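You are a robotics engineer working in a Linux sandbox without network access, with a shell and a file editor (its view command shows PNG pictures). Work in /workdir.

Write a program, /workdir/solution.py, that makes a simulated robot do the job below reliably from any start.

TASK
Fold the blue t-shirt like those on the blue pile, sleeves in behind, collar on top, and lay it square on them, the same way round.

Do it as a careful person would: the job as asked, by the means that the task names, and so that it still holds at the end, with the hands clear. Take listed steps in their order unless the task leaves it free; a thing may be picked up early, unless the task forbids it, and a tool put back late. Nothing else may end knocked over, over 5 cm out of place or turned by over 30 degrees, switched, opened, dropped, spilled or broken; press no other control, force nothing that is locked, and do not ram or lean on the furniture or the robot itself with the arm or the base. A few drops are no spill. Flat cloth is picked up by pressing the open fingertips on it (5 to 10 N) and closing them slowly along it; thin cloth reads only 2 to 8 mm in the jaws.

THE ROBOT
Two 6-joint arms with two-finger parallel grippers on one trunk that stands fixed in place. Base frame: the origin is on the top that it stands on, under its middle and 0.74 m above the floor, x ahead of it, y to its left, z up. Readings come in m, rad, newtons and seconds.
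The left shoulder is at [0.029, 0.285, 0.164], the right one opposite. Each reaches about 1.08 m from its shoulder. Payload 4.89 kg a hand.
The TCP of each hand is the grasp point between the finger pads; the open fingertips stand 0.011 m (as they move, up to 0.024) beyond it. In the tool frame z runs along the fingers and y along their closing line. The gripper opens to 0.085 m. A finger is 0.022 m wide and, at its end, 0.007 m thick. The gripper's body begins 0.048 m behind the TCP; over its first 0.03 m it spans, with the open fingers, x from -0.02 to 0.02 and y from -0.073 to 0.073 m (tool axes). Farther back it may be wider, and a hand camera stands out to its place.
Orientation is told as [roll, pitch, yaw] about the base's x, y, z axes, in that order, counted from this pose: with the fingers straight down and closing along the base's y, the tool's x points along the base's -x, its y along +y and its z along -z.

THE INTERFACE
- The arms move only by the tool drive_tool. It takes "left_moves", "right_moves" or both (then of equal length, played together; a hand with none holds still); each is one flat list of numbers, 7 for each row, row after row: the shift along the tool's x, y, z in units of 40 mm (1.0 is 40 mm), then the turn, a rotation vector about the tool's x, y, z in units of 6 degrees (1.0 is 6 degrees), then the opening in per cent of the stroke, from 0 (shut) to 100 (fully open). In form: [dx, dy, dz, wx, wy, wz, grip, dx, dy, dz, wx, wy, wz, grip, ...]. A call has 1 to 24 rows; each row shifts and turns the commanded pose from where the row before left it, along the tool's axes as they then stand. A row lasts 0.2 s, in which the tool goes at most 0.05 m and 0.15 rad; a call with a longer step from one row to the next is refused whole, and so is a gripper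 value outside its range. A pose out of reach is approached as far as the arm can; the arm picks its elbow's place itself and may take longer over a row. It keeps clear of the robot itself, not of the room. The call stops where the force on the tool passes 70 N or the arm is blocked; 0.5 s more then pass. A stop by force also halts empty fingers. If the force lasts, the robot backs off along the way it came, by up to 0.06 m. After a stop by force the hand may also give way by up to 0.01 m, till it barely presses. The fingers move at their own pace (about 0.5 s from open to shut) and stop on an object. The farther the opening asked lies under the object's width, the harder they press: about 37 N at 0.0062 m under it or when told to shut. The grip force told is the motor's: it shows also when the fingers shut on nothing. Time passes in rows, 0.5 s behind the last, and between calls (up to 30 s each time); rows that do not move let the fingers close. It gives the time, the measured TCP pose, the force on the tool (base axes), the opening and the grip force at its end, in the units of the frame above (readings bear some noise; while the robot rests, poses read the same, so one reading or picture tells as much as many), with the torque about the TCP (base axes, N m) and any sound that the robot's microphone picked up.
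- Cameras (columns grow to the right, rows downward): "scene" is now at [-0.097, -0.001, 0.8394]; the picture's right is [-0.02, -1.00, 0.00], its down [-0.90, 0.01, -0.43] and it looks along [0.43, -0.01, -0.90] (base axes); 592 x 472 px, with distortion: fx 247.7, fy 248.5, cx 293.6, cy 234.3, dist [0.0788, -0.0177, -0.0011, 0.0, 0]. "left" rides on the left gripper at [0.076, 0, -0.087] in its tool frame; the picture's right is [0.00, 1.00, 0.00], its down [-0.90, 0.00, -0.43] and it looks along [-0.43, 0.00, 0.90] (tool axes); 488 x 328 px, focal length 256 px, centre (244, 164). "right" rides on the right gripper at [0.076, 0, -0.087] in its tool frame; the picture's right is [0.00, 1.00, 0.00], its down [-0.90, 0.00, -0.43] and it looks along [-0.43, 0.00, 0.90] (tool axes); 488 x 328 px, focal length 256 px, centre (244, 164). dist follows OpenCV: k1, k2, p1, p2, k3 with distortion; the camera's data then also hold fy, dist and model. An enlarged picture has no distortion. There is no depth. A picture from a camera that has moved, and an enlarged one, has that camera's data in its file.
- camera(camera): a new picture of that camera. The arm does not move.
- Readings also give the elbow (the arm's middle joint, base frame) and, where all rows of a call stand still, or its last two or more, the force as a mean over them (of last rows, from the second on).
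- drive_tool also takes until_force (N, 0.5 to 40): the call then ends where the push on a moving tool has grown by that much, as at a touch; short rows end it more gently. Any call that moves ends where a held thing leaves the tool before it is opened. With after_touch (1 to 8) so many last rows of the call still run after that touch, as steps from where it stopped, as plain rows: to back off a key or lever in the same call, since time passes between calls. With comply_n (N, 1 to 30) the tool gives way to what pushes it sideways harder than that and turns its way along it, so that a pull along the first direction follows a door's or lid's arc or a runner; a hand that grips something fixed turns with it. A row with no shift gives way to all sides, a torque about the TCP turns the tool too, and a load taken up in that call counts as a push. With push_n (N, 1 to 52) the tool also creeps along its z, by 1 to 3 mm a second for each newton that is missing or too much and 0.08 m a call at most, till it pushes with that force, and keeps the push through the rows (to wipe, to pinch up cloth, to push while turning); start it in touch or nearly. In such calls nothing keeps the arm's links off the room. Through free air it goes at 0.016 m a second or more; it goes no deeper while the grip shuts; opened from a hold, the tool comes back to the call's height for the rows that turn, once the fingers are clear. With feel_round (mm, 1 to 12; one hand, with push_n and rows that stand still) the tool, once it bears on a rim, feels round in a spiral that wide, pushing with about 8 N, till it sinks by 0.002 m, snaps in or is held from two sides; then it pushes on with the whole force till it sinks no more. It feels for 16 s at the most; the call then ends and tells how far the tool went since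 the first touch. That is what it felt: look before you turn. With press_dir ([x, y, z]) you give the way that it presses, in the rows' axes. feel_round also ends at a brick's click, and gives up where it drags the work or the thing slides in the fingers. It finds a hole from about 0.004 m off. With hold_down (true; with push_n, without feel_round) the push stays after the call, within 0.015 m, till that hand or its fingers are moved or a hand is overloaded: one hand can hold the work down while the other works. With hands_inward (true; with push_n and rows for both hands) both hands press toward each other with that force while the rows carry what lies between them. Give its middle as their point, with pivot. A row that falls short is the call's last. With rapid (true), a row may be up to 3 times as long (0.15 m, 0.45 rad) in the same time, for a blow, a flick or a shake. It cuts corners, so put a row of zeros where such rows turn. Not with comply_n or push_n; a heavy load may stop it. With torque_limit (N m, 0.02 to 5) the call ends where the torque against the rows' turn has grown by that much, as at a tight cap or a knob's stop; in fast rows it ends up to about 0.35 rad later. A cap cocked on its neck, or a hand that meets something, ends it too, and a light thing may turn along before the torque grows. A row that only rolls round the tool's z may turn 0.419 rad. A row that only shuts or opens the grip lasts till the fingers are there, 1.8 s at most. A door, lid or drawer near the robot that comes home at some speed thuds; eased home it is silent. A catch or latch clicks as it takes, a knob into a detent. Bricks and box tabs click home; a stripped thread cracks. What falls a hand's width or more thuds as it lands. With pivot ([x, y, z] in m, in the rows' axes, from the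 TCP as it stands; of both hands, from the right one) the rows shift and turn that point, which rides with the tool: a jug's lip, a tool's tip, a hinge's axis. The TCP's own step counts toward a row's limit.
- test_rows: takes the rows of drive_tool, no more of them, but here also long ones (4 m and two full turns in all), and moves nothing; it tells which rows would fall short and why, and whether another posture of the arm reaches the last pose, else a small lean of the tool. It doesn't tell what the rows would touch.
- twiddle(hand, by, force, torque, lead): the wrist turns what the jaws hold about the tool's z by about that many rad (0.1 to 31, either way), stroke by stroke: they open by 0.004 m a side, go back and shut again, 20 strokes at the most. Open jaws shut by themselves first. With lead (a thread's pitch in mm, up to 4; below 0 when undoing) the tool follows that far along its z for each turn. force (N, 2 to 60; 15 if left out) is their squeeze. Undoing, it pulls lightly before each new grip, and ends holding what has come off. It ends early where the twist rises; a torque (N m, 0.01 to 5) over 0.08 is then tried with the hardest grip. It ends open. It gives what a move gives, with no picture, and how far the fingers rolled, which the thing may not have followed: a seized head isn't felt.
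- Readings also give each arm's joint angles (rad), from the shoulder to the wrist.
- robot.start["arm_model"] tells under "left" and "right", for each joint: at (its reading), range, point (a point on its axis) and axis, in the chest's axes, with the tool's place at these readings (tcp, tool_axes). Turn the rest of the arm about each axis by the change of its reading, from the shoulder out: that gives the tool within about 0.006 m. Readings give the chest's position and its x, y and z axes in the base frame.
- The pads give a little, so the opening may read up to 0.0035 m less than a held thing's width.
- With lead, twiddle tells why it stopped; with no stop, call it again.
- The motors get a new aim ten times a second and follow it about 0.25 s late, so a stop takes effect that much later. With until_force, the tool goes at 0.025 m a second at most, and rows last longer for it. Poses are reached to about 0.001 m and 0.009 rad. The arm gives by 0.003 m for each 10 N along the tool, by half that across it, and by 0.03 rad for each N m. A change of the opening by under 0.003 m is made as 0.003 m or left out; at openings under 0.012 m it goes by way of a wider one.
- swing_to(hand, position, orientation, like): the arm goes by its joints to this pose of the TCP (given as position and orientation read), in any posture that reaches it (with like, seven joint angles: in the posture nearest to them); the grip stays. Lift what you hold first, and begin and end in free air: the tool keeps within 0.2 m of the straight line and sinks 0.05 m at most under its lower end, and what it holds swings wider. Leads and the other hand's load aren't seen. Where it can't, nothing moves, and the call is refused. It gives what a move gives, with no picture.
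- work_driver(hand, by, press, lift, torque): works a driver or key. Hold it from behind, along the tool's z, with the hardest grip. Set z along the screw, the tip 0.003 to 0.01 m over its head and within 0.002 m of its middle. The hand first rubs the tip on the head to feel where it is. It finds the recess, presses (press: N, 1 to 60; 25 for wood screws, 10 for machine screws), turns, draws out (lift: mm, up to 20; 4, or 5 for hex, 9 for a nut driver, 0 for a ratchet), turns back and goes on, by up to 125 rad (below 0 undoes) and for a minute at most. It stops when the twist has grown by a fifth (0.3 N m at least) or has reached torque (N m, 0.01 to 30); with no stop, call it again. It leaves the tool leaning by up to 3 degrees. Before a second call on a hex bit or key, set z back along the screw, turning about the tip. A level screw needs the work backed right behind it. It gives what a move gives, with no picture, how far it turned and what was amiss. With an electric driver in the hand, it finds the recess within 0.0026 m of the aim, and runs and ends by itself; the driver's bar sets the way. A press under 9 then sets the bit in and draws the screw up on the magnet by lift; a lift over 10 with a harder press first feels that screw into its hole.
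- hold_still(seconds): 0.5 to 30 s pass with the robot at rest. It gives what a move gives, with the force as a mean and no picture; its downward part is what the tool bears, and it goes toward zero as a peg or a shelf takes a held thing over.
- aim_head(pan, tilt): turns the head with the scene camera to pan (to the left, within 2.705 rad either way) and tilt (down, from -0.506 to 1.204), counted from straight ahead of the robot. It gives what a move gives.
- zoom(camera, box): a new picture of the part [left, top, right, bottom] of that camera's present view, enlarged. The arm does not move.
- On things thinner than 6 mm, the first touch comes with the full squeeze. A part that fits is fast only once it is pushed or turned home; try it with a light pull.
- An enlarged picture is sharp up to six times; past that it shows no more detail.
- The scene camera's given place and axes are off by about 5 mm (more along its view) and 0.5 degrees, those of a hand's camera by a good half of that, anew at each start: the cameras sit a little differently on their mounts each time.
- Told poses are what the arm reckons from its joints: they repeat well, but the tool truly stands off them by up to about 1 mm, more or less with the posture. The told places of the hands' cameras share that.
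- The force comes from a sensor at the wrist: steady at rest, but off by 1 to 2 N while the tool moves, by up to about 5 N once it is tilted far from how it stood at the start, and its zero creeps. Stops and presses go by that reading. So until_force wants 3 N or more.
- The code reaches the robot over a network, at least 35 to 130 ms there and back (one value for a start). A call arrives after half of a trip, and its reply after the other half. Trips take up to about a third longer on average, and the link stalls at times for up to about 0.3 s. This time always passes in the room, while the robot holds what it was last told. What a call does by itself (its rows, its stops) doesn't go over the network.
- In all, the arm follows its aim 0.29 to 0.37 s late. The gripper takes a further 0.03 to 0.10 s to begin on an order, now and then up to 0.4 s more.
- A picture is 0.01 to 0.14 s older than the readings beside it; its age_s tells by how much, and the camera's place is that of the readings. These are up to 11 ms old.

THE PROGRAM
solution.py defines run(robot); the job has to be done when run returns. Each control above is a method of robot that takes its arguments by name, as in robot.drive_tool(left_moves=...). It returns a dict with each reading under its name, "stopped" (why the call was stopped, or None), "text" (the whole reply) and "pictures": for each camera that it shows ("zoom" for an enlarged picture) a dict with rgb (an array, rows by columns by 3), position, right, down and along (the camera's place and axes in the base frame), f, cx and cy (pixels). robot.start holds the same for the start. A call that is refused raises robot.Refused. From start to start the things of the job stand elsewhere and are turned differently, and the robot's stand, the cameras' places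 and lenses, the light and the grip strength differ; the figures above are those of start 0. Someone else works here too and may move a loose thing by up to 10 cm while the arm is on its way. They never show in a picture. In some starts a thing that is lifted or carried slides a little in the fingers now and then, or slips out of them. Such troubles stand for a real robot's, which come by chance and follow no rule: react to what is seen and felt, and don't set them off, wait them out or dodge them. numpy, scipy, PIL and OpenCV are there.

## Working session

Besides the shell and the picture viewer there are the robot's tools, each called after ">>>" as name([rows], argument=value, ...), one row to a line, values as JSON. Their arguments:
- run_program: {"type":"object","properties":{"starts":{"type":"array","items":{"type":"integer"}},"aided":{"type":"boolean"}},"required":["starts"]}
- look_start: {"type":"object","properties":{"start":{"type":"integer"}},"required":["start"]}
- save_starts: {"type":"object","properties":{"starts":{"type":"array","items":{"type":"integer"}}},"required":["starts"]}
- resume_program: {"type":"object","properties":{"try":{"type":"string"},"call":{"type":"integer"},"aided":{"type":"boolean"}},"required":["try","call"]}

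Start 0 reads:
t: 0.0
left_position: [0.5336, 0.1742, 0.2484]
left_orientation: [0.0, 0.0, 0.0]
left_ft_force: [0.0, 0.0, 0.0]
left_ft_torque: [0.0, 0.0, 0.0]
left_finger_gap: 0.0853
left_grasp_force: 0.0
left_joint angles: [0.225, 0.086, 0.0, 1.735, 1.822, 1.571, 0.225]
left_elbow: [0.0939, 0.4049, 0.5872]
right_position: [0.658, -0.2549, 0.2618]
right_orientation: [0.0, 0.0, 0.0]
right_ft_force: [0.0, 0.0, 0.0]
right_ft_torque: [0.0, 0.0, 0.0]
right_finger_gap: 0.0853
right_grasp_force: 0.0
right_joint angles: [0.052, 0.286, 0.0, 1.459, 1.745, 1.571, 0.052]
right_elbow: [0.1789, -0.4071, 0.5721]
chest position: [-0.0, 0.0, 0.1639]
chest axes: [[1.0, -0.0002, 0.0], [0.0002, 1.0, 0.0], [0.0, 0.0, 1.0]]
head pan, tilt: [-0.016, 1.124]
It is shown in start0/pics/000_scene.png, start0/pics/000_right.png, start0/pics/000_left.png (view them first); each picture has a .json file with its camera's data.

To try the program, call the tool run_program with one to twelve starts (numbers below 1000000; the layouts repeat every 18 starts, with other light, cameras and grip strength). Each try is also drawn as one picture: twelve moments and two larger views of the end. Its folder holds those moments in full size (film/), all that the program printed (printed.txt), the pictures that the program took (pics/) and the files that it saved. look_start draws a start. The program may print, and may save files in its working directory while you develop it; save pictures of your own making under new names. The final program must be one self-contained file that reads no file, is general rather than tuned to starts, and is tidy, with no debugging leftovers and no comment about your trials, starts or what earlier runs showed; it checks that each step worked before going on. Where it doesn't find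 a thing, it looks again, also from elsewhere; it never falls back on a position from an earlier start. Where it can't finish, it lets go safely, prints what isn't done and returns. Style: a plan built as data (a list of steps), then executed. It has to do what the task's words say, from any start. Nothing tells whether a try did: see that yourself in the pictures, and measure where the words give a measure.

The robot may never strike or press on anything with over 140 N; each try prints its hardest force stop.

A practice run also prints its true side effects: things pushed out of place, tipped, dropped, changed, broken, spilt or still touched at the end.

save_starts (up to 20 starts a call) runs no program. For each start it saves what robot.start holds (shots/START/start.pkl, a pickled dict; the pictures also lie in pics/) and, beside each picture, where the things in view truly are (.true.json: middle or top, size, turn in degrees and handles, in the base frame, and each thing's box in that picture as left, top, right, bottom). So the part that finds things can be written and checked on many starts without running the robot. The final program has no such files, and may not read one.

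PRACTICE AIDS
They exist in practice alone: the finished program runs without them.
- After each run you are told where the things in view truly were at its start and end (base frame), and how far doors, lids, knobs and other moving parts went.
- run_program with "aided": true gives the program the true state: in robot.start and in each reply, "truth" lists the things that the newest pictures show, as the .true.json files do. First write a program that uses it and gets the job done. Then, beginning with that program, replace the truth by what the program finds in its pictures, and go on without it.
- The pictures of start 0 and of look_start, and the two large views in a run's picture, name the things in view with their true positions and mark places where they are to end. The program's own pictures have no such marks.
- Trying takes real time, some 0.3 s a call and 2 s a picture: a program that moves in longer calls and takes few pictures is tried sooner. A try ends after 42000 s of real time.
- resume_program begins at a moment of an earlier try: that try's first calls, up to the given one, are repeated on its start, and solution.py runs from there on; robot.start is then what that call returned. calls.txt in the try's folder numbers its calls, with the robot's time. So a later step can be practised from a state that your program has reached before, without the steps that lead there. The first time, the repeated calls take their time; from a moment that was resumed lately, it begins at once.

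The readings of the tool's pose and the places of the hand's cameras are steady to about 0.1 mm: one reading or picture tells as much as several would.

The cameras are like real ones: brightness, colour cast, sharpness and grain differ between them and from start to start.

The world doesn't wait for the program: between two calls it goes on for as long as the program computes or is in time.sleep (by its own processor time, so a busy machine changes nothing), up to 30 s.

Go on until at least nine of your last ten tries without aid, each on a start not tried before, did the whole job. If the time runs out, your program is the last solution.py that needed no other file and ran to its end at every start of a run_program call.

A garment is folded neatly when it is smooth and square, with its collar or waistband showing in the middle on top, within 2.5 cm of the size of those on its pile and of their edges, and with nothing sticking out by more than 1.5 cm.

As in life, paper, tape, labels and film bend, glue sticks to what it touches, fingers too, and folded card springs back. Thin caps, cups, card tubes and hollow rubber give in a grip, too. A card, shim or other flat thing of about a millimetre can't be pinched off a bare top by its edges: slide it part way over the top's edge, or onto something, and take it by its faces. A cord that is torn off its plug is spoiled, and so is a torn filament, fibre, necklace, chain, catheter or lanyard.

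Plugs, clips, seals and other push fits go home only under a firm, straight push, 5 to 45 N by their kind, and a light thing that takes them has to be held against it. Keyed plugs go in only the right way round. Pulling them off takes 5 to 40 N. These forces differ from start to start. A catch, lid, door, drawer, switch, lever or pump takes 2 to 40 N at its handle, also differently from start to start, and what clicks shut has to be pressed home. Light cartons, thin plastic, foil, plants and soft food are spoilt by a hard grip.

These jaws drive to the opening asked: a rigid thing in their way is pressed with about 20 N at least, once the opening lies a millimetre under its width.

```bash
cd /workdir; ls -laR . | head -50; for f in start0/pics/*.json; do echo $f; cat $f; echo; done; nproc; free -g; python3 -V
```

```text
.:
total 16
drwxr-xr-x  4 agent agent 4096 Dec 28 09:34 .
drwxr-xr-x 22 root  root  4096 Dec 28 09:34 ..
drwxr-xr-x  2 agent agent 4096 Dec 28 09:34 pics
drwxr-xr-x  3 agent agent 4096 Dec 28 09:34 start0

./pics:
total 8
drwxr-xr-x 2 agent agent 4096 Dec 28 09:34 .
drwxr-xr-x 4 agent agent 4096 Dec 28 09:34 ..

./start0:
total 12
drwxr-xr-x 3 agent agent 4096 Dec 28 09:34 .
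drwxr-xr-x 4 agent agent 4096 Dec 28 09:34 ..
drwxr-xr-x 2 agent agent 4096 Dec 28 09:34 pics

./start0/pics:
total 700
drwxr-xr-x 2 agent agent   4096 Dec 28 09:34 .
drwxr-xr-x 3 agent agent   4096 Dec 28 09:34 ..
-rw-r--r-- 1 agent agent    192 Jan  1  1970 000_left.json
-rw-r--r-- 1 agent agent 209626 Jan  1  1970 000_left.png
-rw-r--r-- 1 agent agent    194 Jan  1  1970 000_right.json
-rw-r--r-- 1 agent agent 167093 Jan  1  1970 000_right.png
-rw-r--r-- 1 agent agent    275 Jan  1  1970 000_scene.json
-rw-r--r-- 1 agent agent 311582 Jan  1  1970 000_scene.png
start0/pics/000_left.json
{"position": [0.4571, 0.1751, 0.3348], "right": [0.0006, 1.0, 0.0], "down": [0.9026, -0.0005, 0.4305], "along": [0.4305, -0.0002, -0.9026], "f": 256.2, "cx": 244.0, "cy": 164.0, "age_s": 0.02}
start0/pics/000_right.json
{"position": [0.5817, -0.2555, 0.3484], "right": [0.0005, 1.0, 0.0], "down": [0.9032, -0.0006, 0.4294], "along": [0.4294, -0.0002, -0.9032], "f": 256.2, "cx": 244.0, "cy": 164.0, "age_s": 0.021}
start0/pics/000_scene.json
{"position": [-0.097, -0.001, 0.8394], "right": [-0.0165, -0.9999, 0.0], "down": [-0.9018, 0.0149, -0.4318], "along": [0.4318, -0.0071, -0.9019], "f": 247.7, "cx": 293.6, "cy": 234.3, "fy": 248.5, "dist": [0.0788, -0.0177, -0.0011, 0.0, 0], "model": "radial", "age_s": 0.023}
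2
               total        used        free      shared  buff/cache   available
Mem:               3           0           3           0           0           3
Swap:              0           0           0
Python 3.13.15
```

View /workdir/start0/pics/000_scene.png

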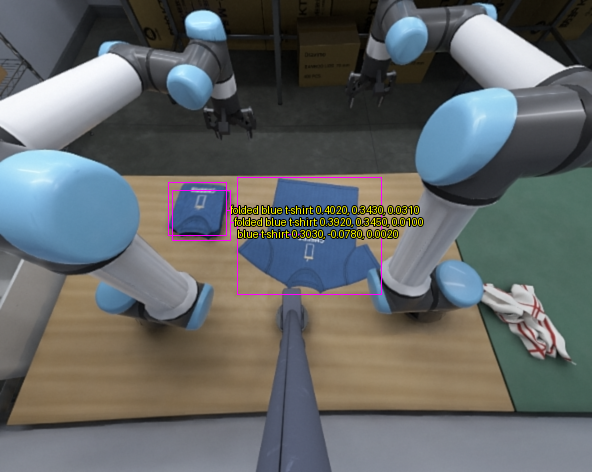

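View /workdir/start0/pics/000_left.png

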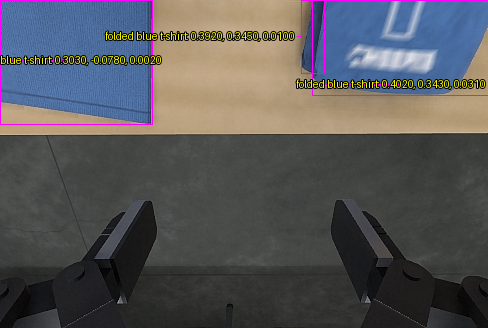

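View /workdir/start0/pics/000_right.png

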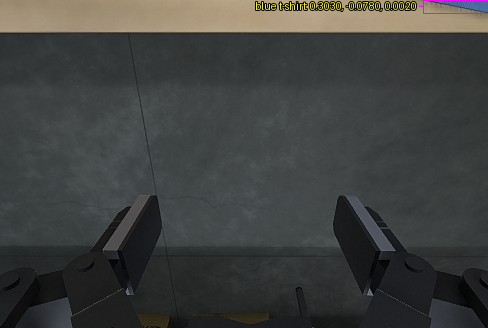

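>>> save_starts(starts=[0,1,2,3,4,5,6,7,8,9,10,11,12,13,14,15,16,17])

```text
shots/0: start.pkl, pics/000_scene.true.json, pics/000_right.true.json, pics/000_left.true.json
shots/1: start.pkl, pics/000_scene.true.json, pics/000_right.true.json, pics/000_left.true.json
shots/2: start.pkl, pics/000_scene.true.json, pics/000_right.true.json, pics/000_left.true.json
shots/3: start.pkl, pics/000_scene.true.json, pics/000_right.true.json, pics/000_left.true.json
shots/4: start.pkl, pics/000_scene.true.json, pics/000_right.true.json, pics/000_left.true.json
shots/5: start.pkl, pics/000_scene.true.json, pics/000_right.true.json, pics/000_left.true.json
shots/6: start.pkl, pics/000_scene.true.json, pics/000_right.true.json, pics/000_left.true.json
shots/7: start.pkl, pics/000_scene.true.json, pics/000_right.true.json, pics/000_left.true.json
shots/8: start.pkl, pics/000_scene.true.json, pics/000_right.true.json, pics/000_left.true.json
shots/9: start.pkl, pics/000_scene.true.json, pics/000_right.true.json, pics/000_left.true.json
shots/10: start.pkl, pics/000_scene.true.json, pics/000_right.true.json, pics/000_left.true.json
shots/11: start.pkl, pics/000_scene.true.json, pics/000_right.true.json, pics/000_left.true.json
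shots/12: start.pkl, pics/000_scene.true.json, pics/000_right.true.json, pics/000_left.true.json
shots/13: start.pkl, pics/000_scene.true.json, pics/000_right.true.json, pics/000_left.true.json
shots/14: start.pkl, pics/000_scene.true.json, pics/000_right.true.json, pics/000_left.true.json
shots/15: start.pkl, pics/000_scene.true.json, pics/000_right.true.json, pics/000_left.true.json
shots/16: start.pkl, pics/000_scene.true.json, pics/000_right.true.json, pics/000_left.true.json
shots/17: start.pkl, pics/000_scene.true.json, pics/000_right.true.json, pics/000_left.true.json
```

```bash
cd /workdir; ls shots/0 shots/0/pics; for i in $(seq 0 17); do echo == $i; cat shots/$i/pics/000_scene.true.json; echo; done; python3 -c "
import pickle
d=pickle.load(open('shots/0/start.pkl','rb'))
for k,v in d.items():
    if k=='pictures':
        for c,p in v.items(): print(c,{a:(b if a!='rgb' else b.shape) for a,b in p.items()})
    else: print(k,v)
"
```

```text
shots/0:
pics
start.pkl

shots/0/pics:
000_left.json
000_left.png
000_left.true.json
000_right.json
000_right.png
000_right.true.json
000_scene.json
000_scene.png
000_scene.true.json
== 0
{"time_s": 0.0, "things": [{"name": "blue t-shirt", "centre": [0.303, -0.078, 0.002], "corners": [[0.558, 0.049, 0.002], [0.23, 0.189, 0.003], [0.149, -0.309, 0.003], [0.505, -0.279, 0.002]], "top_z": 0.009, "own_corners": [[0.505, -0.279, 0.002], [0.558, 0.049, 0.002], [0.23, 0.189, 0.003], [0.149, -0.309, 0.003]], "lies_open": 1.0, "neck": [0.103, -0.046, 0.002], "box": [237, 177, 381, 294]}, {"name": "folded blue t-shirt", "centre": [0.402, 0.343, 0.031], "size": [0.189, 0.229, 0.021], "yaw": 85.0, "tilt": 0, "foot_top_z": [0.021, 0.042], "box": [168, 182, 226, 235]}, {"name": "folded blue t-shirt", "centre": [0.392, 0.345, 0.01], "size":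 [0.189, 0.229, 0.021], "yaw": 82.0, "tilt": 0, "foot_top_z": [-0.002, 0.022], "box": [172, 190, 230, 240]}]}
== 1
{"time_s": 0.0, "things": [{"name": "blue t-shirt", "centre": [0.309, 0.045, 0.002], "corners": [[0.54, -0.122, 0.002], [0.54, 0.211, 0.002], [0.194, 0.297, 0.003], [0.194, -0.207, 0.003]], "top_z": 0.008, "own_corners": [[0.54, -0.122, 0.002], [0.54, 0.211, 0.002], [0.194, 0.297, 0.003], [0.194, -0.207, 0.003]], "lies_open": 1.0, "neck": [0.106, 0.045, 0.002], "box": [218, 179, 373, 302]}, {"name": "folded blue t-shirt", "centre": [0.316, 0.467, 0.031], "size": [0.189, 0.229, 0.021], "yaw": 109.0, "tilt": 0, "foot_top_z": [0.021, 0.042], "box": [154, 188, 203, 244]}, {"name": "folded blue t-shirt", "centre": [0.307, 0.457, 0.01], "size": [0.189, 0.229, 0.021], "yaw": 107.0, "tilt": 0, "foot_top_z": [-0.002, 0.022], "box": [182, 194, 206, 248]}]}
== 2
{"time_s": 0.0, "things": [{"name": "blue t-shirt", "centre": [0.306, -0.064, 0.002], "corners": [[0.536, -0.232, 0.002], [0.539, 0.101, 0.002], [0.193, 0.189, 0.003], [0.19, -0.315, 0.003]], "top_z": 0.009, "own_corners": [[0.536, -0.232, 0.002], [0.539, 0.101, 0.002], [0.193, 0.189, 0.003], [0.19, -0.315, 0.003]], "lies_open": 1.0, "neck": [0.103, -0.063, 0.002], "box": [198, 192, 317, 301]}, {"name": "folded blue t-shirt", "centre": [0.394, 0.398, 0.031], "size": [0.189, 0.229, 0.021], "yaw": 103.0, "tilt": 0, "foot_top_z": [0.021, 0.042], "box": [89, 247, 161, 317]}, {"name": "folded blue t-shirt", "centre": [0.383, 0.385, 0.01], "size": [0.189, 0.229, 0.021], "yaw": 100.0, "tilt": 0, "foot_top_z": [-0.002, 0.022], "box": [115, 248, 166, 317]}]}
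== 3
{"time_s": 0.0, "things": [{"name": "blue t-shirt", "centre": [0.287, -0.054, 0.002], "corners": [[0.538, -0.19, 0.002], [0.495, 0.141, 0.002], [0.141, 0.182, 0.003], [0.205, -0.319, 0.003]], "top_z": 0.009, "own_corners": [[0.538, -0.19, 0.002], [0.495, 0.141, 0.002], [0.141, 0.182, 0.003], [0.205, -0.319, 0.003]], "lies_open": 1.0, "neck": [0.086, -0.08, 0.002], "box": [236, 173, 389, 297]}, {"name": "folded blue t-shirt", "centre": [0.305, 0.371, 0.031], "size": [0.189, 0.229, 0.021], "yaw": 86.0, "tilt": 0, "foot_top_z": [0.021, 0.042], "box": [151, 199, 213, 259]}, {"name": "folded blue t-shirt", "centre": [0.296, 0.372, 0.01], "size": [0.189, 0.229, 0.021], "yaw": 83.0, "tilt": 0, "foot_top_z": [-0.002, 0.022], "box": [162, 205, 218, 263]}]}
== 4
{"time_s": 0.0, "things": [{"name": "blue t-shirt", "centre": [0.303, -0.055, 0.002], "corners": [[0.544, 0.097, 0.002], [0.204, 0.204, 0.003], [0.172, -0.299, 0.003], [0.523, -0.235, 0.002]], "top_z": 0.008, "own_corners": [[0.523, -0.235, 0.002], [0.544, 0.097, 0.002], [0.204, 0.204, 0.003], [0.172, -0.299, 0.003]], "lies_open": 1.0, "neck": [0.1, -0.042, 0.002], "box": [229, 193, 382, 309]}, {"name": "folded blue t-shirt", "centre": [0.38, 0.39, 0.031], "size": [0.189, 0.229, 0.021], "yaw": 106.0, "tilt": 0, "foot_top_z": [0.021, 0.042], "box": [153, 200, 210, 260]}, {"name": "folded blue t-shirt", "centre": [0.37, 0.378, 0.01], "size": [0.189, 0.229, 0.021], "yaw": 103.0, "tilt": 0, "foot_top_z": [-0.002, 0.022], "box": [161, 204, 213, 263]}]}
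== 5
{"time_s": 0.0, "things": [{"name": "blue t-shirt", "centre": [0.309, -0.005, 0.002], "corners": [[0.54, -0.172, 0.002], [0.54, 0.161, 0.002], [0.194, 0.247, 0.003], [0.194, -0.257, 0.003]], "top_z": 0.008, "own_corners": [[0.54, -0.172, 0.002], [0.54, 0.161, 0.002], [0.194, 0.247, 0.003], [0.194, -0.257, 0.003]], "lies_open": 1.0, "neck": [0.106, -0.005, 0.002], "box": [217, 179, 362, 290]}, {"name": "folded blue t-shirt", "centre": [0.396, 0.384, 0.031], "size": [0.189, 0.229, 0.021], "yaw": 84.0, "tilt": 0, "foot_top_z": [0.021, 0.042], "box": [153, 185, 212, 237]}, {"name": "folded blue t-shirt", "centre": [0.386, 0.386, 0.01], "size": [0.189, 0.229, 0.021], "yaw": 81.0, "tilt": 0, "foot_top_z": [-0.002, 0.022], "box": [156, 191, 216, 242]}]}
== 6
{"time_s": 0.0, "things": [{"name": "blue t-shirt", "centre": [0.309, -0.005, 0.002], "corners": [[0.54, -0.172, 0.002], [0.54, 0.161, 0.002], [0.194, 0.247, 0.003], [0.194, -0.257, 0.003]], "top_z": 0.008, "own_corners": [[0.54, -0.172, 0.002], [0.54, 0.161, 0.002], [0.194, 0.247, 0.003], [0.194, -0.257, 0.003]], "lies_open": 1.0, "neck": [0.106, -0.005, 0.002], "box": [219, 177, 371, 292]}, {"name": "folded blue t-shirt", "centre": [0.377, 0.37, 0.031], "size": [0.189, 0.229, 0.021], "yaw": 86.0, "tilt": 0, "foot_top_z": [0.021, 0.042], "box": [159, 182, 221, 237]}, {"name": "folded blue t-shirt", "centre": [0.367, 0.371, 0.01], "size": [0.189, 0.229, 0.021], "yaw": 83.0, "tilt": 0, "foot_top_z": [-0.002, 0.022], "box": [162, 189, 224, 242]}]}
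== 7
{"time_s": 0.0, "things": [{"name": "blue t-shirt", "centre": [0.314, -0.03, 0.002], "corners": [[0.546, -0.196, 0.002], [0.545, 0.137, 0.002], [0.199, 0.222, 0.003], [0.2, -0.283, 0.003]], "top_z": 0.008, "own_corners": [[0.546, -0.196, 0.002], [0.545, 0.137, 0.002], [0.199, 0.222, 0.003], [0.2, -0.283, 0.003]], "lies_open": 1.0, "neck": [0.111, -0.03, 0.002], "box": [247, 161, 387, 272]}, {"name": "folded blue t-shirt", "centre": [0.371, 0.404, 0.031], "size": [0.189, 0.229, 0.021], "yaw": 110.0, "tilt": 0, "foot_top_z": [0.021, 0.042], "box": [188, 159, 237, 210]}, {"name": "folded blue t-shirt", "centre": [0.363, 0.395, 0.01], "size": [0.189, 0.229, 0.021], "yaw": 108.0, "tilt": 0, "foot_top_z": [-0.002, 0.022], "box": [205, 164, 239, 214]}]}
== 8
{"time_s": 0.0, "things": [{"name": "blue t-shirt", "centre": [0.287, -0.079, 0.002], "corners": [[0.53, -0.229, 0.002], [0.506, 0.103, 0.002], [0.155, 0.164, 0.003], [0.191, -0.339, 0.003]], "top_z": 0.009, "own_corners": [[0.53, -0.229, 0.002], [0.506, 0.103, 0.002], [0.155, 0.164, 0.003], [0.191, -0.339, 0.003]], "lies_open": 1.0, "neck": [0.085, -0.094, 0.002], "box": [243, 215, 371, 320]}, {"name": "folded blue t-shirt", "centre": [0.347, 0.382, 0.031], "size": [0.189, 0.229, 0.021], "yaw": 93.0, "tilt": 0, "foot_top_z": [0.021, 0.042], "box": [168, 234, 214, 283]}, {"name": "folded blue t-shirt", "centre": [0.335, 0.376, 0.01], "size": [0.189, 0.229, 0.021], "yaw": 91.0, "tilt": 0, "foot_top_z": [-0.002, 0.022], "box": [185, 238, 217, 286]}]}
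== 9
{"time_s": 0.0, "things": [{"name": "blue t-shirt", "centre": [0.283, -0.041, 0.002], "corners": [[0.514, -0.208, 0.002], [0.515, 0.125, 0.002], [0.169, 0.211, 0.003], [0.168, -0.293, 0.003]], "top_z": 0.009, "own_corners": [[0.514, -0.208, 0.002], [0.515, 0.125, 0.002], [0.169, 0.211, 0.003], [0.168, -0.293, 0.003]], "lies_open": 1.0, "neck": [0.08, -0.041, 0.002], "box": [211, 176, 364, 297]}, {"name": "folded blue t-shirt", "centre": [0.405, 0.357, 0.031], "size": [0.189, 0.229, 0.021], "yaw": 88.0, "tilt": 0, "foot_top_z": [0.021, 0.042], "box": [136, 190, 192, 250]}, {"name": "folded blue t-shirt", "centre": [0.395, 0.356, 0.01], "size": [0.189, 0.229, 0.021], "yaw": 86.0, "tilt": 0, "foot_top_z": [-0.002, 0.022], "box": [148, 195, 196, 253]}]}
== 10
{"time_s": 0.0, "things": [{"name": "blue t-shirt", "centre": [0.279, -0.022, 0.002], "corners": [[0.521, -0.174, 0.002], [0.499, 0.159, 0.002], [0.148, 0.222, 0.003], [0.181, -0.282, 0.003]], "top_z": 0.008, "own_corners": [[0.521, -0.174, 0.002], [0.499, 0.159, 0.002], [0.148, 0.222, 0.003], [0.181, -0.282, 0.003]], "lies_open": 1.0, "neck": [0.076, -0.035, 0.002], "box": [218, 186, 346, 293]}, {"name": "folded blue t-shirt", "centre": [0.299, 0.445, 0.031], "size": [0.189, 0.229, 0.021], "yaw": 81.0, "tilt": 0, "foot_top_z": [0.021, 0.042], "box": [128, 228, 184, 277]}, {"name": "folded blue t-shirt", "centre": [0.289, 0.448, 0.01], "size": [0.189, 0.229, 0.021], "yaw": 78.0, "tilt": 0, "foot_top_z": [-0.002, 0.022], "box": [177, 233, 189, 274]}]}
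== 11
{"time_s": 0.0, "things": [{"name": "blue t-shirt", "centre": [0.281, -0.04, 0.002], "corners": [[0.52, -0.195, 0.002], [0.504, 0.137, 0.002], [0.154, 0.206, 0.003], [0.179, -0.298, 0.003]], "top_z": 0.009, "own_corners": [[0.52, -0.195, 0.002], [0.504, 0.137, 0.002], [0.154, 0.206, 0.003], [0.179, -0.298, 0.003]], "lies_open": 1.0, "neck": [0.078, -0.05, 0.002], "box": [203, 160, 338, 279]}, {"name": "folded blue t-shirt", "centre": [0.406, 0.405, 0.031], "size": [0.189, 0.229, 0.021], "yaw": 86.0, "tilt": 0, "foot_top_z": [0.021, 0.042], "box": [102, 194, 160, 256]}, {"name": "folded blue t-shirt", "centre": [0.396, 0.406, 0.01], "size": [0.189, 0.229, 0.021], "yaw": 83.0, "tilt": 0, "foot_top_z": [-0.002, 0.022], "box": [122, 198, 164, 258]}]}
== 12
{"time_s": 0.0, "things": [{"name": "blue t-shirt", "centre": [0.309, -0.005, 0.002], "corners": [[0.54, -0.172, 0.002], [0.54, 0.161, 0.002], [0.194, 0.247, 0.003], [0.194, -0.257, 0.003]], "top_z": 0.008, "own_corners": [[0.54, -0.172, 0.002], [0.54, 0.161, 0.002], [0.194, 0.247, 0.003], [0.194, -0.257, 0.003]], "lies_open": 1.0, "neck": [0.106, -0.005, 0.002], "box": [234, 146, 403, 285]}, {"name": "folded blue t-shirt", "centre": [0.359, 0.366, 0.031], "size": [0.189, 0.229, 0.021], "yaw": 83.0, "tilt": 0, "foot_top_z": [0.021, 0.042], "box": [175, 142, 248, 209]}, {"name": "folded blue t-shirt", "centre": [0.35, 0.37, 0.01], "size": [0.189, 0.229, 0.021], "yaw": 80.0, "tilt": 0, "foot_top_z": [-0.002, 0.022], "box": [179, 161, 251, 215]}]}
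== 13
{"time_s": 0.0, "things": [{"name": "blue t-shirt", "centre": [0.309, -0.005, 0.002], "corners": [[0.54, -0.172, 0.002], [0.54, 0.161, 0.002], [0.194, 0.247, 0.003], [0.194, -0.257, 0.003]], "top_z": 0.008, "own_corners": [[0.54, -0.172, 0.002], [0.54, 0.161, 0.002], [0.194, 0.247, 0.003], [0.194, -0.257, 0.003]], "lies_open": 1.0, "neck": [0.106, -0.005, 0.002], "box": [238, 187, 367, 286]}, {"name": "folded blue t-shirt", "centre": [0.356, 0.4, 0.031], "size": [0.189, 0.229, 0.021], "yaw": 116.0, "tilt": 0, "foot_top_z": [0.021, 0.042], "box": [184, 191, 235, 243]}, {"name": "folded blue t-shirt", "centre": [0.349, 0.395, 0.01], "size": [0.189, 0.229, 0.021], "yaw": 113.0, "tilt": 0, "foot_top_z": [-0.002, 0.022], "box": [195, 195, 237, 245]}]}
== 14
{"time_s": 0.0, "things": [{"name": "blue t-shirt", "centre": [0.304, -0.078, 0.002], "corners": [[0.552, -0.218, 0.002], [0.516, 0.113, 0.002], [0.162, 0.16, 0.003], [0.218, -0.341, 0.003]], "top_z": 0.009, "own_corners": [[0.552, -0.218, 0.002], [0.516, 0.113, 0.002], [0.162, 0.16, 0.003], [0.218, -0.341, 0.003]], "lies_open": 1.0, "neck": [0.102, -0.1, 0.002], "box": [229, 176, 364, 290]}, {"name": "folded blue t-shirt", "centre": [0.411, 0.4, 0.031], "size": [0.189, 0.229, 0.021], "yaw": 77.0, "tilt": 0, "foot_top_z": [0.021, 0.042], "box": [128, 197, 190, 251]}, {"name": "folded blue t-shirt", "centre": [0.401, 0.401, 0.01], "size": [0.189, 0.229, 0.021], "yaw": 74.0, "tilt": 0, "foot_top_z": [-0.002, 0.022], "box": [133, 203, 194, 255]}]}
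== 15
{"time_s": 0.0, "things": [{"name": "blue t-shirt", "centre": [0.274, -0.036, 0.002], "corners": [[0.507, -0.2, 0.002], [0.504, 0.133, 0.002], [0.157, 0.215, 0.003], [0.162, -0.29, 0.003]], "top_z": 0.008, "own_corners": [[0.507, -0.2, 0.002], [0.504, 0.133, 0.002], [0.157, 0.215, 0.003], [0.162, -0.29, 0.003]], "lies_open": 1.0, "neck": [0.071, -0.038, 0.002], "box": [197, 162, 355, 292]}, {"name": "folded blue t-shirt", "centre": [0.35, 0.389, 0.031], "size": [0.189, 0.229, 0.021], "yaw": 113.0, "tilt": 0, "foot_top_z": [0.021, 0.042], "box": [94, 195, 173, 272]}, {"name": "folded blue t-shirt", "centre": [0.342, 0.382, 0.01], "size": [0.189, 0.229, 0.021], "yaw": 110.0, "tilt": 0, "foot_top_z": [-0.002, 0.022], "box": [122, 199, 178, 273]}]}
== 16
{"time_s": 0.0, "things": [{"name": "blue t-shirt", "centre": [0.306, -0.027, 0.002], "corners": [[0.538, -0.192, 0.002], [0.536, 0.141, 0.002], [0.19, 0.224, 0.003], [0.193, -0.28, 0.003]], "top_z": 0.009, "own_corners": [[0.538, -0.192, 0.002], [0.536, 0.141, 0.002], [0.19, 0.224, 0.003], [0.193, -0.28, 0.003]], "lies_open": 1.0, "neck": [0.103, -0.028, 0.002], "box": [228, 183, 367, 289]}, {"name": "folded blue t-shirt", "centre": [0.324, 0.398, 0.031], "size": [0.189, 0.229, 0.021], "yaw": 77.0, "tilt": 0, "foot_top_z": [0.021, 0.042], "box": [151, 203, 214, 260]}, {"name": "folded blue t-shirt", "centre": [0.315, 0.399, 0.01], "size": [0.189, 0.229, 0.021], "yaw": 74.0, "tilt": 0, "foot_top_z": [-0.002, 0.022], "box": [155, 214, 218, 264]}]}
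== 17
{"time_s": 0.0, "things": [{"name": "blue t-shirt", "centre": [0.298, -0.066, 0.002], "corners": [[0.529, -0.233, 0.002], [0.53, 0.1, 0.002], [0.184, 0.186, 0.003], [0.183, -0.318, 0.003]], "top_z": 0.008, "own_corners": [[0.529, -0.233, 0.002], [0.53, 0.1, 0.002], [0.184, 0.186, 0.003], [0.183, -0.318, 0.003]], "lies_open": 1.0, "neck": [0.095, -0.066, 0.002], "box": [220, 191, 356, 300]}, {"name": "folded blue t-shirt", "centre": [0.349, 0.389, 0.031], "size": [0.189, 0.229, 0.021], "yaw": 105.0, "tilt": 0, "foot_top_z": [0.021, 0.042], "box": [129, 225, 192, 288]}, {"name": "folded blue t-shirt", "centre": [0.339, 0.377, 0.01], "size": [0.189, 0.229, 0.021], "yaw": 103.0, "tilt": 0, "foot_top_z": [-0.002, 0.022], "box": [148, 228, 195, 290]}]}
stopped None
text t: 0.0
left_position: [0.5336, 0.1742, 0.2484]
left_orientation: [0.0, 0.0, 0.0]
left_ft_force: [0.0, 0.0, 0.0]
left_ft_torque: [0.0, 0.0, 0.0]
left_finger_gap: 0.0853
left_grasp_force: 0.0
left_joint angles: [0.225, 0.086, 0.0, 1.735, 1.822, 1.571, 0.225]
left_elbow: [0.0939, 0.4049, 0.5872]
right_position: [0.658, -0.2549, 0.2618]
right_orientation: [0.0, 0.0, 0.0]
right_ft_force: [0.0, 0.0, 0.0]
right_ft_torque: [0.0, 0.0, 0.0]
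right_finger_gap: 0.0853
right_grasp_force: 0.0
right_joint angles: [0.052, 0.286, 0.0, 1.459, 1.745, 1.571, 0.052]
right_elbow: [0.1789, -0.4071, 0.5721]
chest position: [-0.0, 0.0, 0.1639]
chest axes: [[1.0, -0.0002, 0.0], [0.0002, 1.0, 0.0], [0.0, 0.0, 1.0]]
head pan, tilt: [-0.016, 1.124]
t 0.0
left_position [0.5336, 0.1742, 0.2484]
left_orientation [0.0, 0.0, 0.0]
left_ft_force [0.0, 0.0, 0.0]
left_ft_torque [0.0, 0.0, 0.0]
left_finger_gap 0.0853
left_grasp_force 0.0
left_joint angles [0.225, 0.086, 0.0, 1.735, 1.822, 1.571, 0.225]
left_elbow [0.0939, 0.4049, 0.5872]
right_position [0.658, -0.2549, 0.2618]
right_orientation [0.0, 0.0, 0.0]
right_ft_force [0.0, 0.0, 0.0]
right_ft_torque [0.0, 0.0, 0.0]
right_finger_gap 0.0853
right_grasp_force 0.0
right_joint angles [0.052, 0.286, 0.0, 1.459, 1.745, 1.571, 0.052]
right_elbow [0.1789, -0.4071, 0.5721]
chest position [-0.0, 0.0, 0.1639]
chest axes [[1.0, -0.0002, 0.0], [0.0002, 1.0, 0.0], [0.0, 0.0, 1.0]]
head pan, tilt [-0.016, 1.124]
scene {'position': array([-0.097 , -0.001 ,  0.8394]), 'right': array([-0.0165, -0.9999,  0.    ]), 'down': array([-0.9018,  0.0149, -0.4318]), 'along': array([ 0.4318, -0.0071, -0.9019]), 'f': 247.7, 'cx': 293.6, 'cy': 234.3, 'fy': 248.5, 'dist': array([ 0.0788, -0.0177, -0.0011,  0.    ,  0.    ]), 'model': 'radial', 'age_s': 0.023, 'rgb': (472, 592, 3)}
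right {'position': array([ 0.5817, -0.2555,  0.3484]), 'right': array([5.e-04, 1.e+00, 0.e+00]), 'down': array([ 9.032e-01, -6.000e-04,  4.294e-01]), 'along': array([ 4.294e-01, -2.000e-04, -9.032e-01]), 'f': 256.2, 'cx': 244.0, 'cy': 164.0, 'age_s': 0.021, 'rgb': (328, 488, 3)}
left {'position': array([0.4571, 0.1751, 0.3348]), 'right': array([6.e-04, 1.e+00, 0.e+00]), 'down': array([ 9.026e-01, -5.000e-04,  4.305e-01]), 'along': array([ 4.305e-01, -2.000e-04, -9.026e-01]), 'f': 256.2, 'cx': 244.0, 'cy': 164.0, 'age_s': 0.02, 'rgb': (328, 488, 3)}
arm_model {'left': {'at': [0.22497, 0.08604, 0.0, 1.73503, 1.82195, 1.57115, 0.22445], 'range': [[-2.96706, 2.96706], [-1.65806, 1.95477], [0.0, 0.0], [0.03491, 2.86234], [-1.15192, 4.76475], [-2.96706, 2.96706], [-3.05433, 3.05433]], 'point': [[0.06, 0.42, 0.0], [0.0292, 0.2855, 0.0], [0.0292, 0.2855, 0.0], [0.094, 0.405, 0.4235], [0.4643, 0.3203, 0.3264], [0.4359, 0.1965, 0.3264], [0.5335, 0.1742, 0.2265]], 'axis': [[0.0, 0.0, -1.0], [0.223, 0.9748, 0.0], [0.0, 0.0, 0.0], [0.223, 0.9748, 0.0], [-0.223, -0.9748, 0.0], [0.9748, -0.223, 0.0008], [-0.0009, -0.0001, 1.0]], 'slides': [False, False, False, False, False, False, False], 'tcp': [0.5336, 0.1743, 0.0844], 'tool_axes': [[-1.0, 0.0004, -0.0009], [0.0004, 1.0, 0.0001], [0.0009, 0.0001, -1.0]]}, 'right': {'at': [0.05166, 0.28588, 0.0, 1.45927, 1.74463, 1.5708, 0.05201], 'range': [[-2.96706, 2.96706], [-1.65806, 1.95477], [0.0, 0.0], [0.03491, 2.86234], [-1.15192, 4.76475], [-2.96706, 2.96706], [-3.05433, 3.05433]], 'point': [[0.06, -0.42, 0.0], [0.0529, -0.2822, 0.0], [0.0529, -0.2822, 0.0], [0.1793, -0.4068, 0.4078], [0.5649, -0.3869, 0.3398], [0.5583, -0.2601, 0.3398], [0.6581, -0.2549, 0.2398]], 'axis': [[0.0, 0.0, 1.0], [-0.0516, 0.9987, 0.0], [0.0, 0.0, 0.0], [-0.0516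, 0.9987, 0.0], [0.0516, -0.9987, 0.0], [-0.9987, -0.0516, 0.0004], [-0.0004, 0.0, -1.0]], 'slides': [False, False, False, False, False, False, False], 'tcp': [0.6581, -0.2549, 0.0977], 'tool_axes': [[-1.0, 0.0004, 0.0004], [0.0004, 1.0, 0.0], [-0.0004, 0.0, -1.0]]}}
```

```bash
cd /workdir; mkdir -p my; python3 -c "
import pickle, numpy as np, cv2
ims=[]
for i in range(18):
    d=pickle.load(open(f'shots/{i}/start.pkl','rb'))
    im=d['pictures']['scene']['rgb'][:,:,::-1].copy()
    cv2.putText(im,str(i),(5,25),0,0.9,(0,255,255),2)
    print(i,im.shape,d['pictures']['scene']['position'],d['pictures']['scene']['along'],d['pictures']['scene']['f'],d['left_position'],d['right_position'],d['chest position'])
    ims.append(cv2.resize(im,(592,472)))
for k in range(3):
    a=ims[k*6:k*6+6]
    cv2.imwrite(f'my/sheet{k}.png',np.vstack([np.hstack(a[:3]),np.hstack(a[3:])]))
"; pip list 2>/dev/null
```

```text
0 (472, 592, 3) [-0.097  -0.001   0.8394] [ 0.4318 -0.0071 -0.9019] 247.7 [0.5336, 0.1742, 0.2484] [0.658, -0.2549, 0.2618] [-0.0, 0.0, 0.1639]
1 (472, 592, 3) [-0.0967  0.0084  0.8402] [ 0.4391  0.0583 -0.8965] 267.0 [0.5131, 0.3683, 0.2412] [0.5396, -0.1546, 0.2833] [0.0, -0.0001, 0.1639]
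2 (472, 592, 3) [-0.1031 -0.0315  0.8412] [ 0.3996 -0.2212 -0.8896] 211.6 [0.5485, 0.2627, 0.2407] [0.5511, -0.3117, 0.3056] [0.0, 0.0001, 0.164]
3 (472, 592, 3) [-0.0982 -0.0016  0.8384] [ 0.4177 -0.0104 -0.9085] 261.3 [0.5379, 0.1595, 0.2621] [0.5303, -0.1812, 0.3177] [-0.0001, -0.0, 0.1641]
4 (472, 592, 3) [-0.0943 -0.003   0.8419] [ 0.4664 -0.0219 -0.8843] 257.8 [0.538, 0.1594, 0.3216] [0.637, -0.2551, 0.2985] [0.0001, 0.0001, 0.1641]
5 (472, 592, 3) [-0.0978 -0.0016  0.8388] [ 0.4231 -0.0111 -0.906 ] 247.8 [0.5132, 0.2272, 0.2345] [0.5277, -0.1903, 0.3087] [-0.0, -0.0001, 0.164]
6 (472, 592, 3) [-0.0975  0.0011  0.839 ] [ 0.4267  0.0072 -0.9044] 255.2 [0.5134, 0.2263, 0.3328] [0.6236, -0.2638, 0.3367] [-0.0, 0.0001, 0.1641]
7 (472, 592, 3) [-0.1033  0.008   0.8348] [ 0.3589  0.05   -0.932 ] 235.6 [0.6301, 0.231, 0.2842] [0.5056, -0.2428, 0.2853] [0.0, 0.0, 0.1641]
8 (472, 592, 3) [-0.0889 -0.007   0.8476] [ 0.5361 -0.0528 -0.8425] 212.7 [0.6506, 0.292, 0.3157] [0.5309, -0.1814, 0.2904] [0.0, 0.0001, 0.164]
9 (472, 592, 3) [-0.0988 -0.0106  0.8388] [ 0.4165 -0.0722 -0.9063] 259.5 [0.6764, 0.2896, 0.2797] [0.5531, -0.2289, 0.2559] [-0.0001, 0.0001, 0.1639]
10 (472, 592, 3) [-0.0992 -0.0131  0.8388] [ 0.4127 -0.0895 -0.9065] 219.3 [0.5073, 0.344, 0.2628] [0.6475, -0.2111, 0.2672] [-0.0001, -0.0, 0.164]
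11 (472, 592, 3) [-0.1061 -0.0191  0.8349] [ 0.3415 -0.1212 -0.932 ] 236.8 [0.6342, 0.2373, 0.2954] [0.6225, -0.2146, 0.2623] [0.0001, 0.0, 0.1641]
12 (472, 592, 3) [-0.104   0.0113  0.8349] [ 0.3553  0.0714 -0.932 ] 287.9 [0.5812, 0.2161, 0.3056] [0.5917, -0.2072, 0.2799] [0.0002, 0.0, 0.164]
13 (472, 592, 3) [-0.0973  0.0033  0.8393] [ 0.4297  0.0226 -0.9027] 217.1 [0.5298, 0.1848, 0.2853] [0.5755, -0.2772, 0.2547] [-0.0001, 0.0001, 0.164]
14 (472, 592, 3) [-0.0983 -0.0104  0.8391] [ 0.4213 -0.0706 -0.9042] 234.3 [0.5056, 0.243, 0.3086] [0.5312, -0.1819, 0.3317] [0.0, 0.0002, 0.164]
15 (472, 592, 3) [-0.1029 -0.0143  0.8361] [ 0.3709 -0.0931 -0.924 ] 263.2 [0.5379, 0.1595, 0.3412] [0.4937, -0.2662, 0.2956] [0.0001, 0.0001, 0.164]
16 (472, 592, 3) [-0.0974 -0.0028  0.8392] [ 0.4287 -0.0194 -0.9032] 237.2 [0.5384, 0.1585, 0.3139] [0.6185, -0.3165, 0.2685] [0.0, -0.0, 0.164]
17 (472, 592, 3) [-0.0959 -0.0155  0.8421] [ 0.4561 -0.1104 -0.8831] 232.1 [0.5841, 0.2236, 0.2441] [0.5555, -0.2755, 0.2518] [-0.0, 0.0001, 0.164]
```

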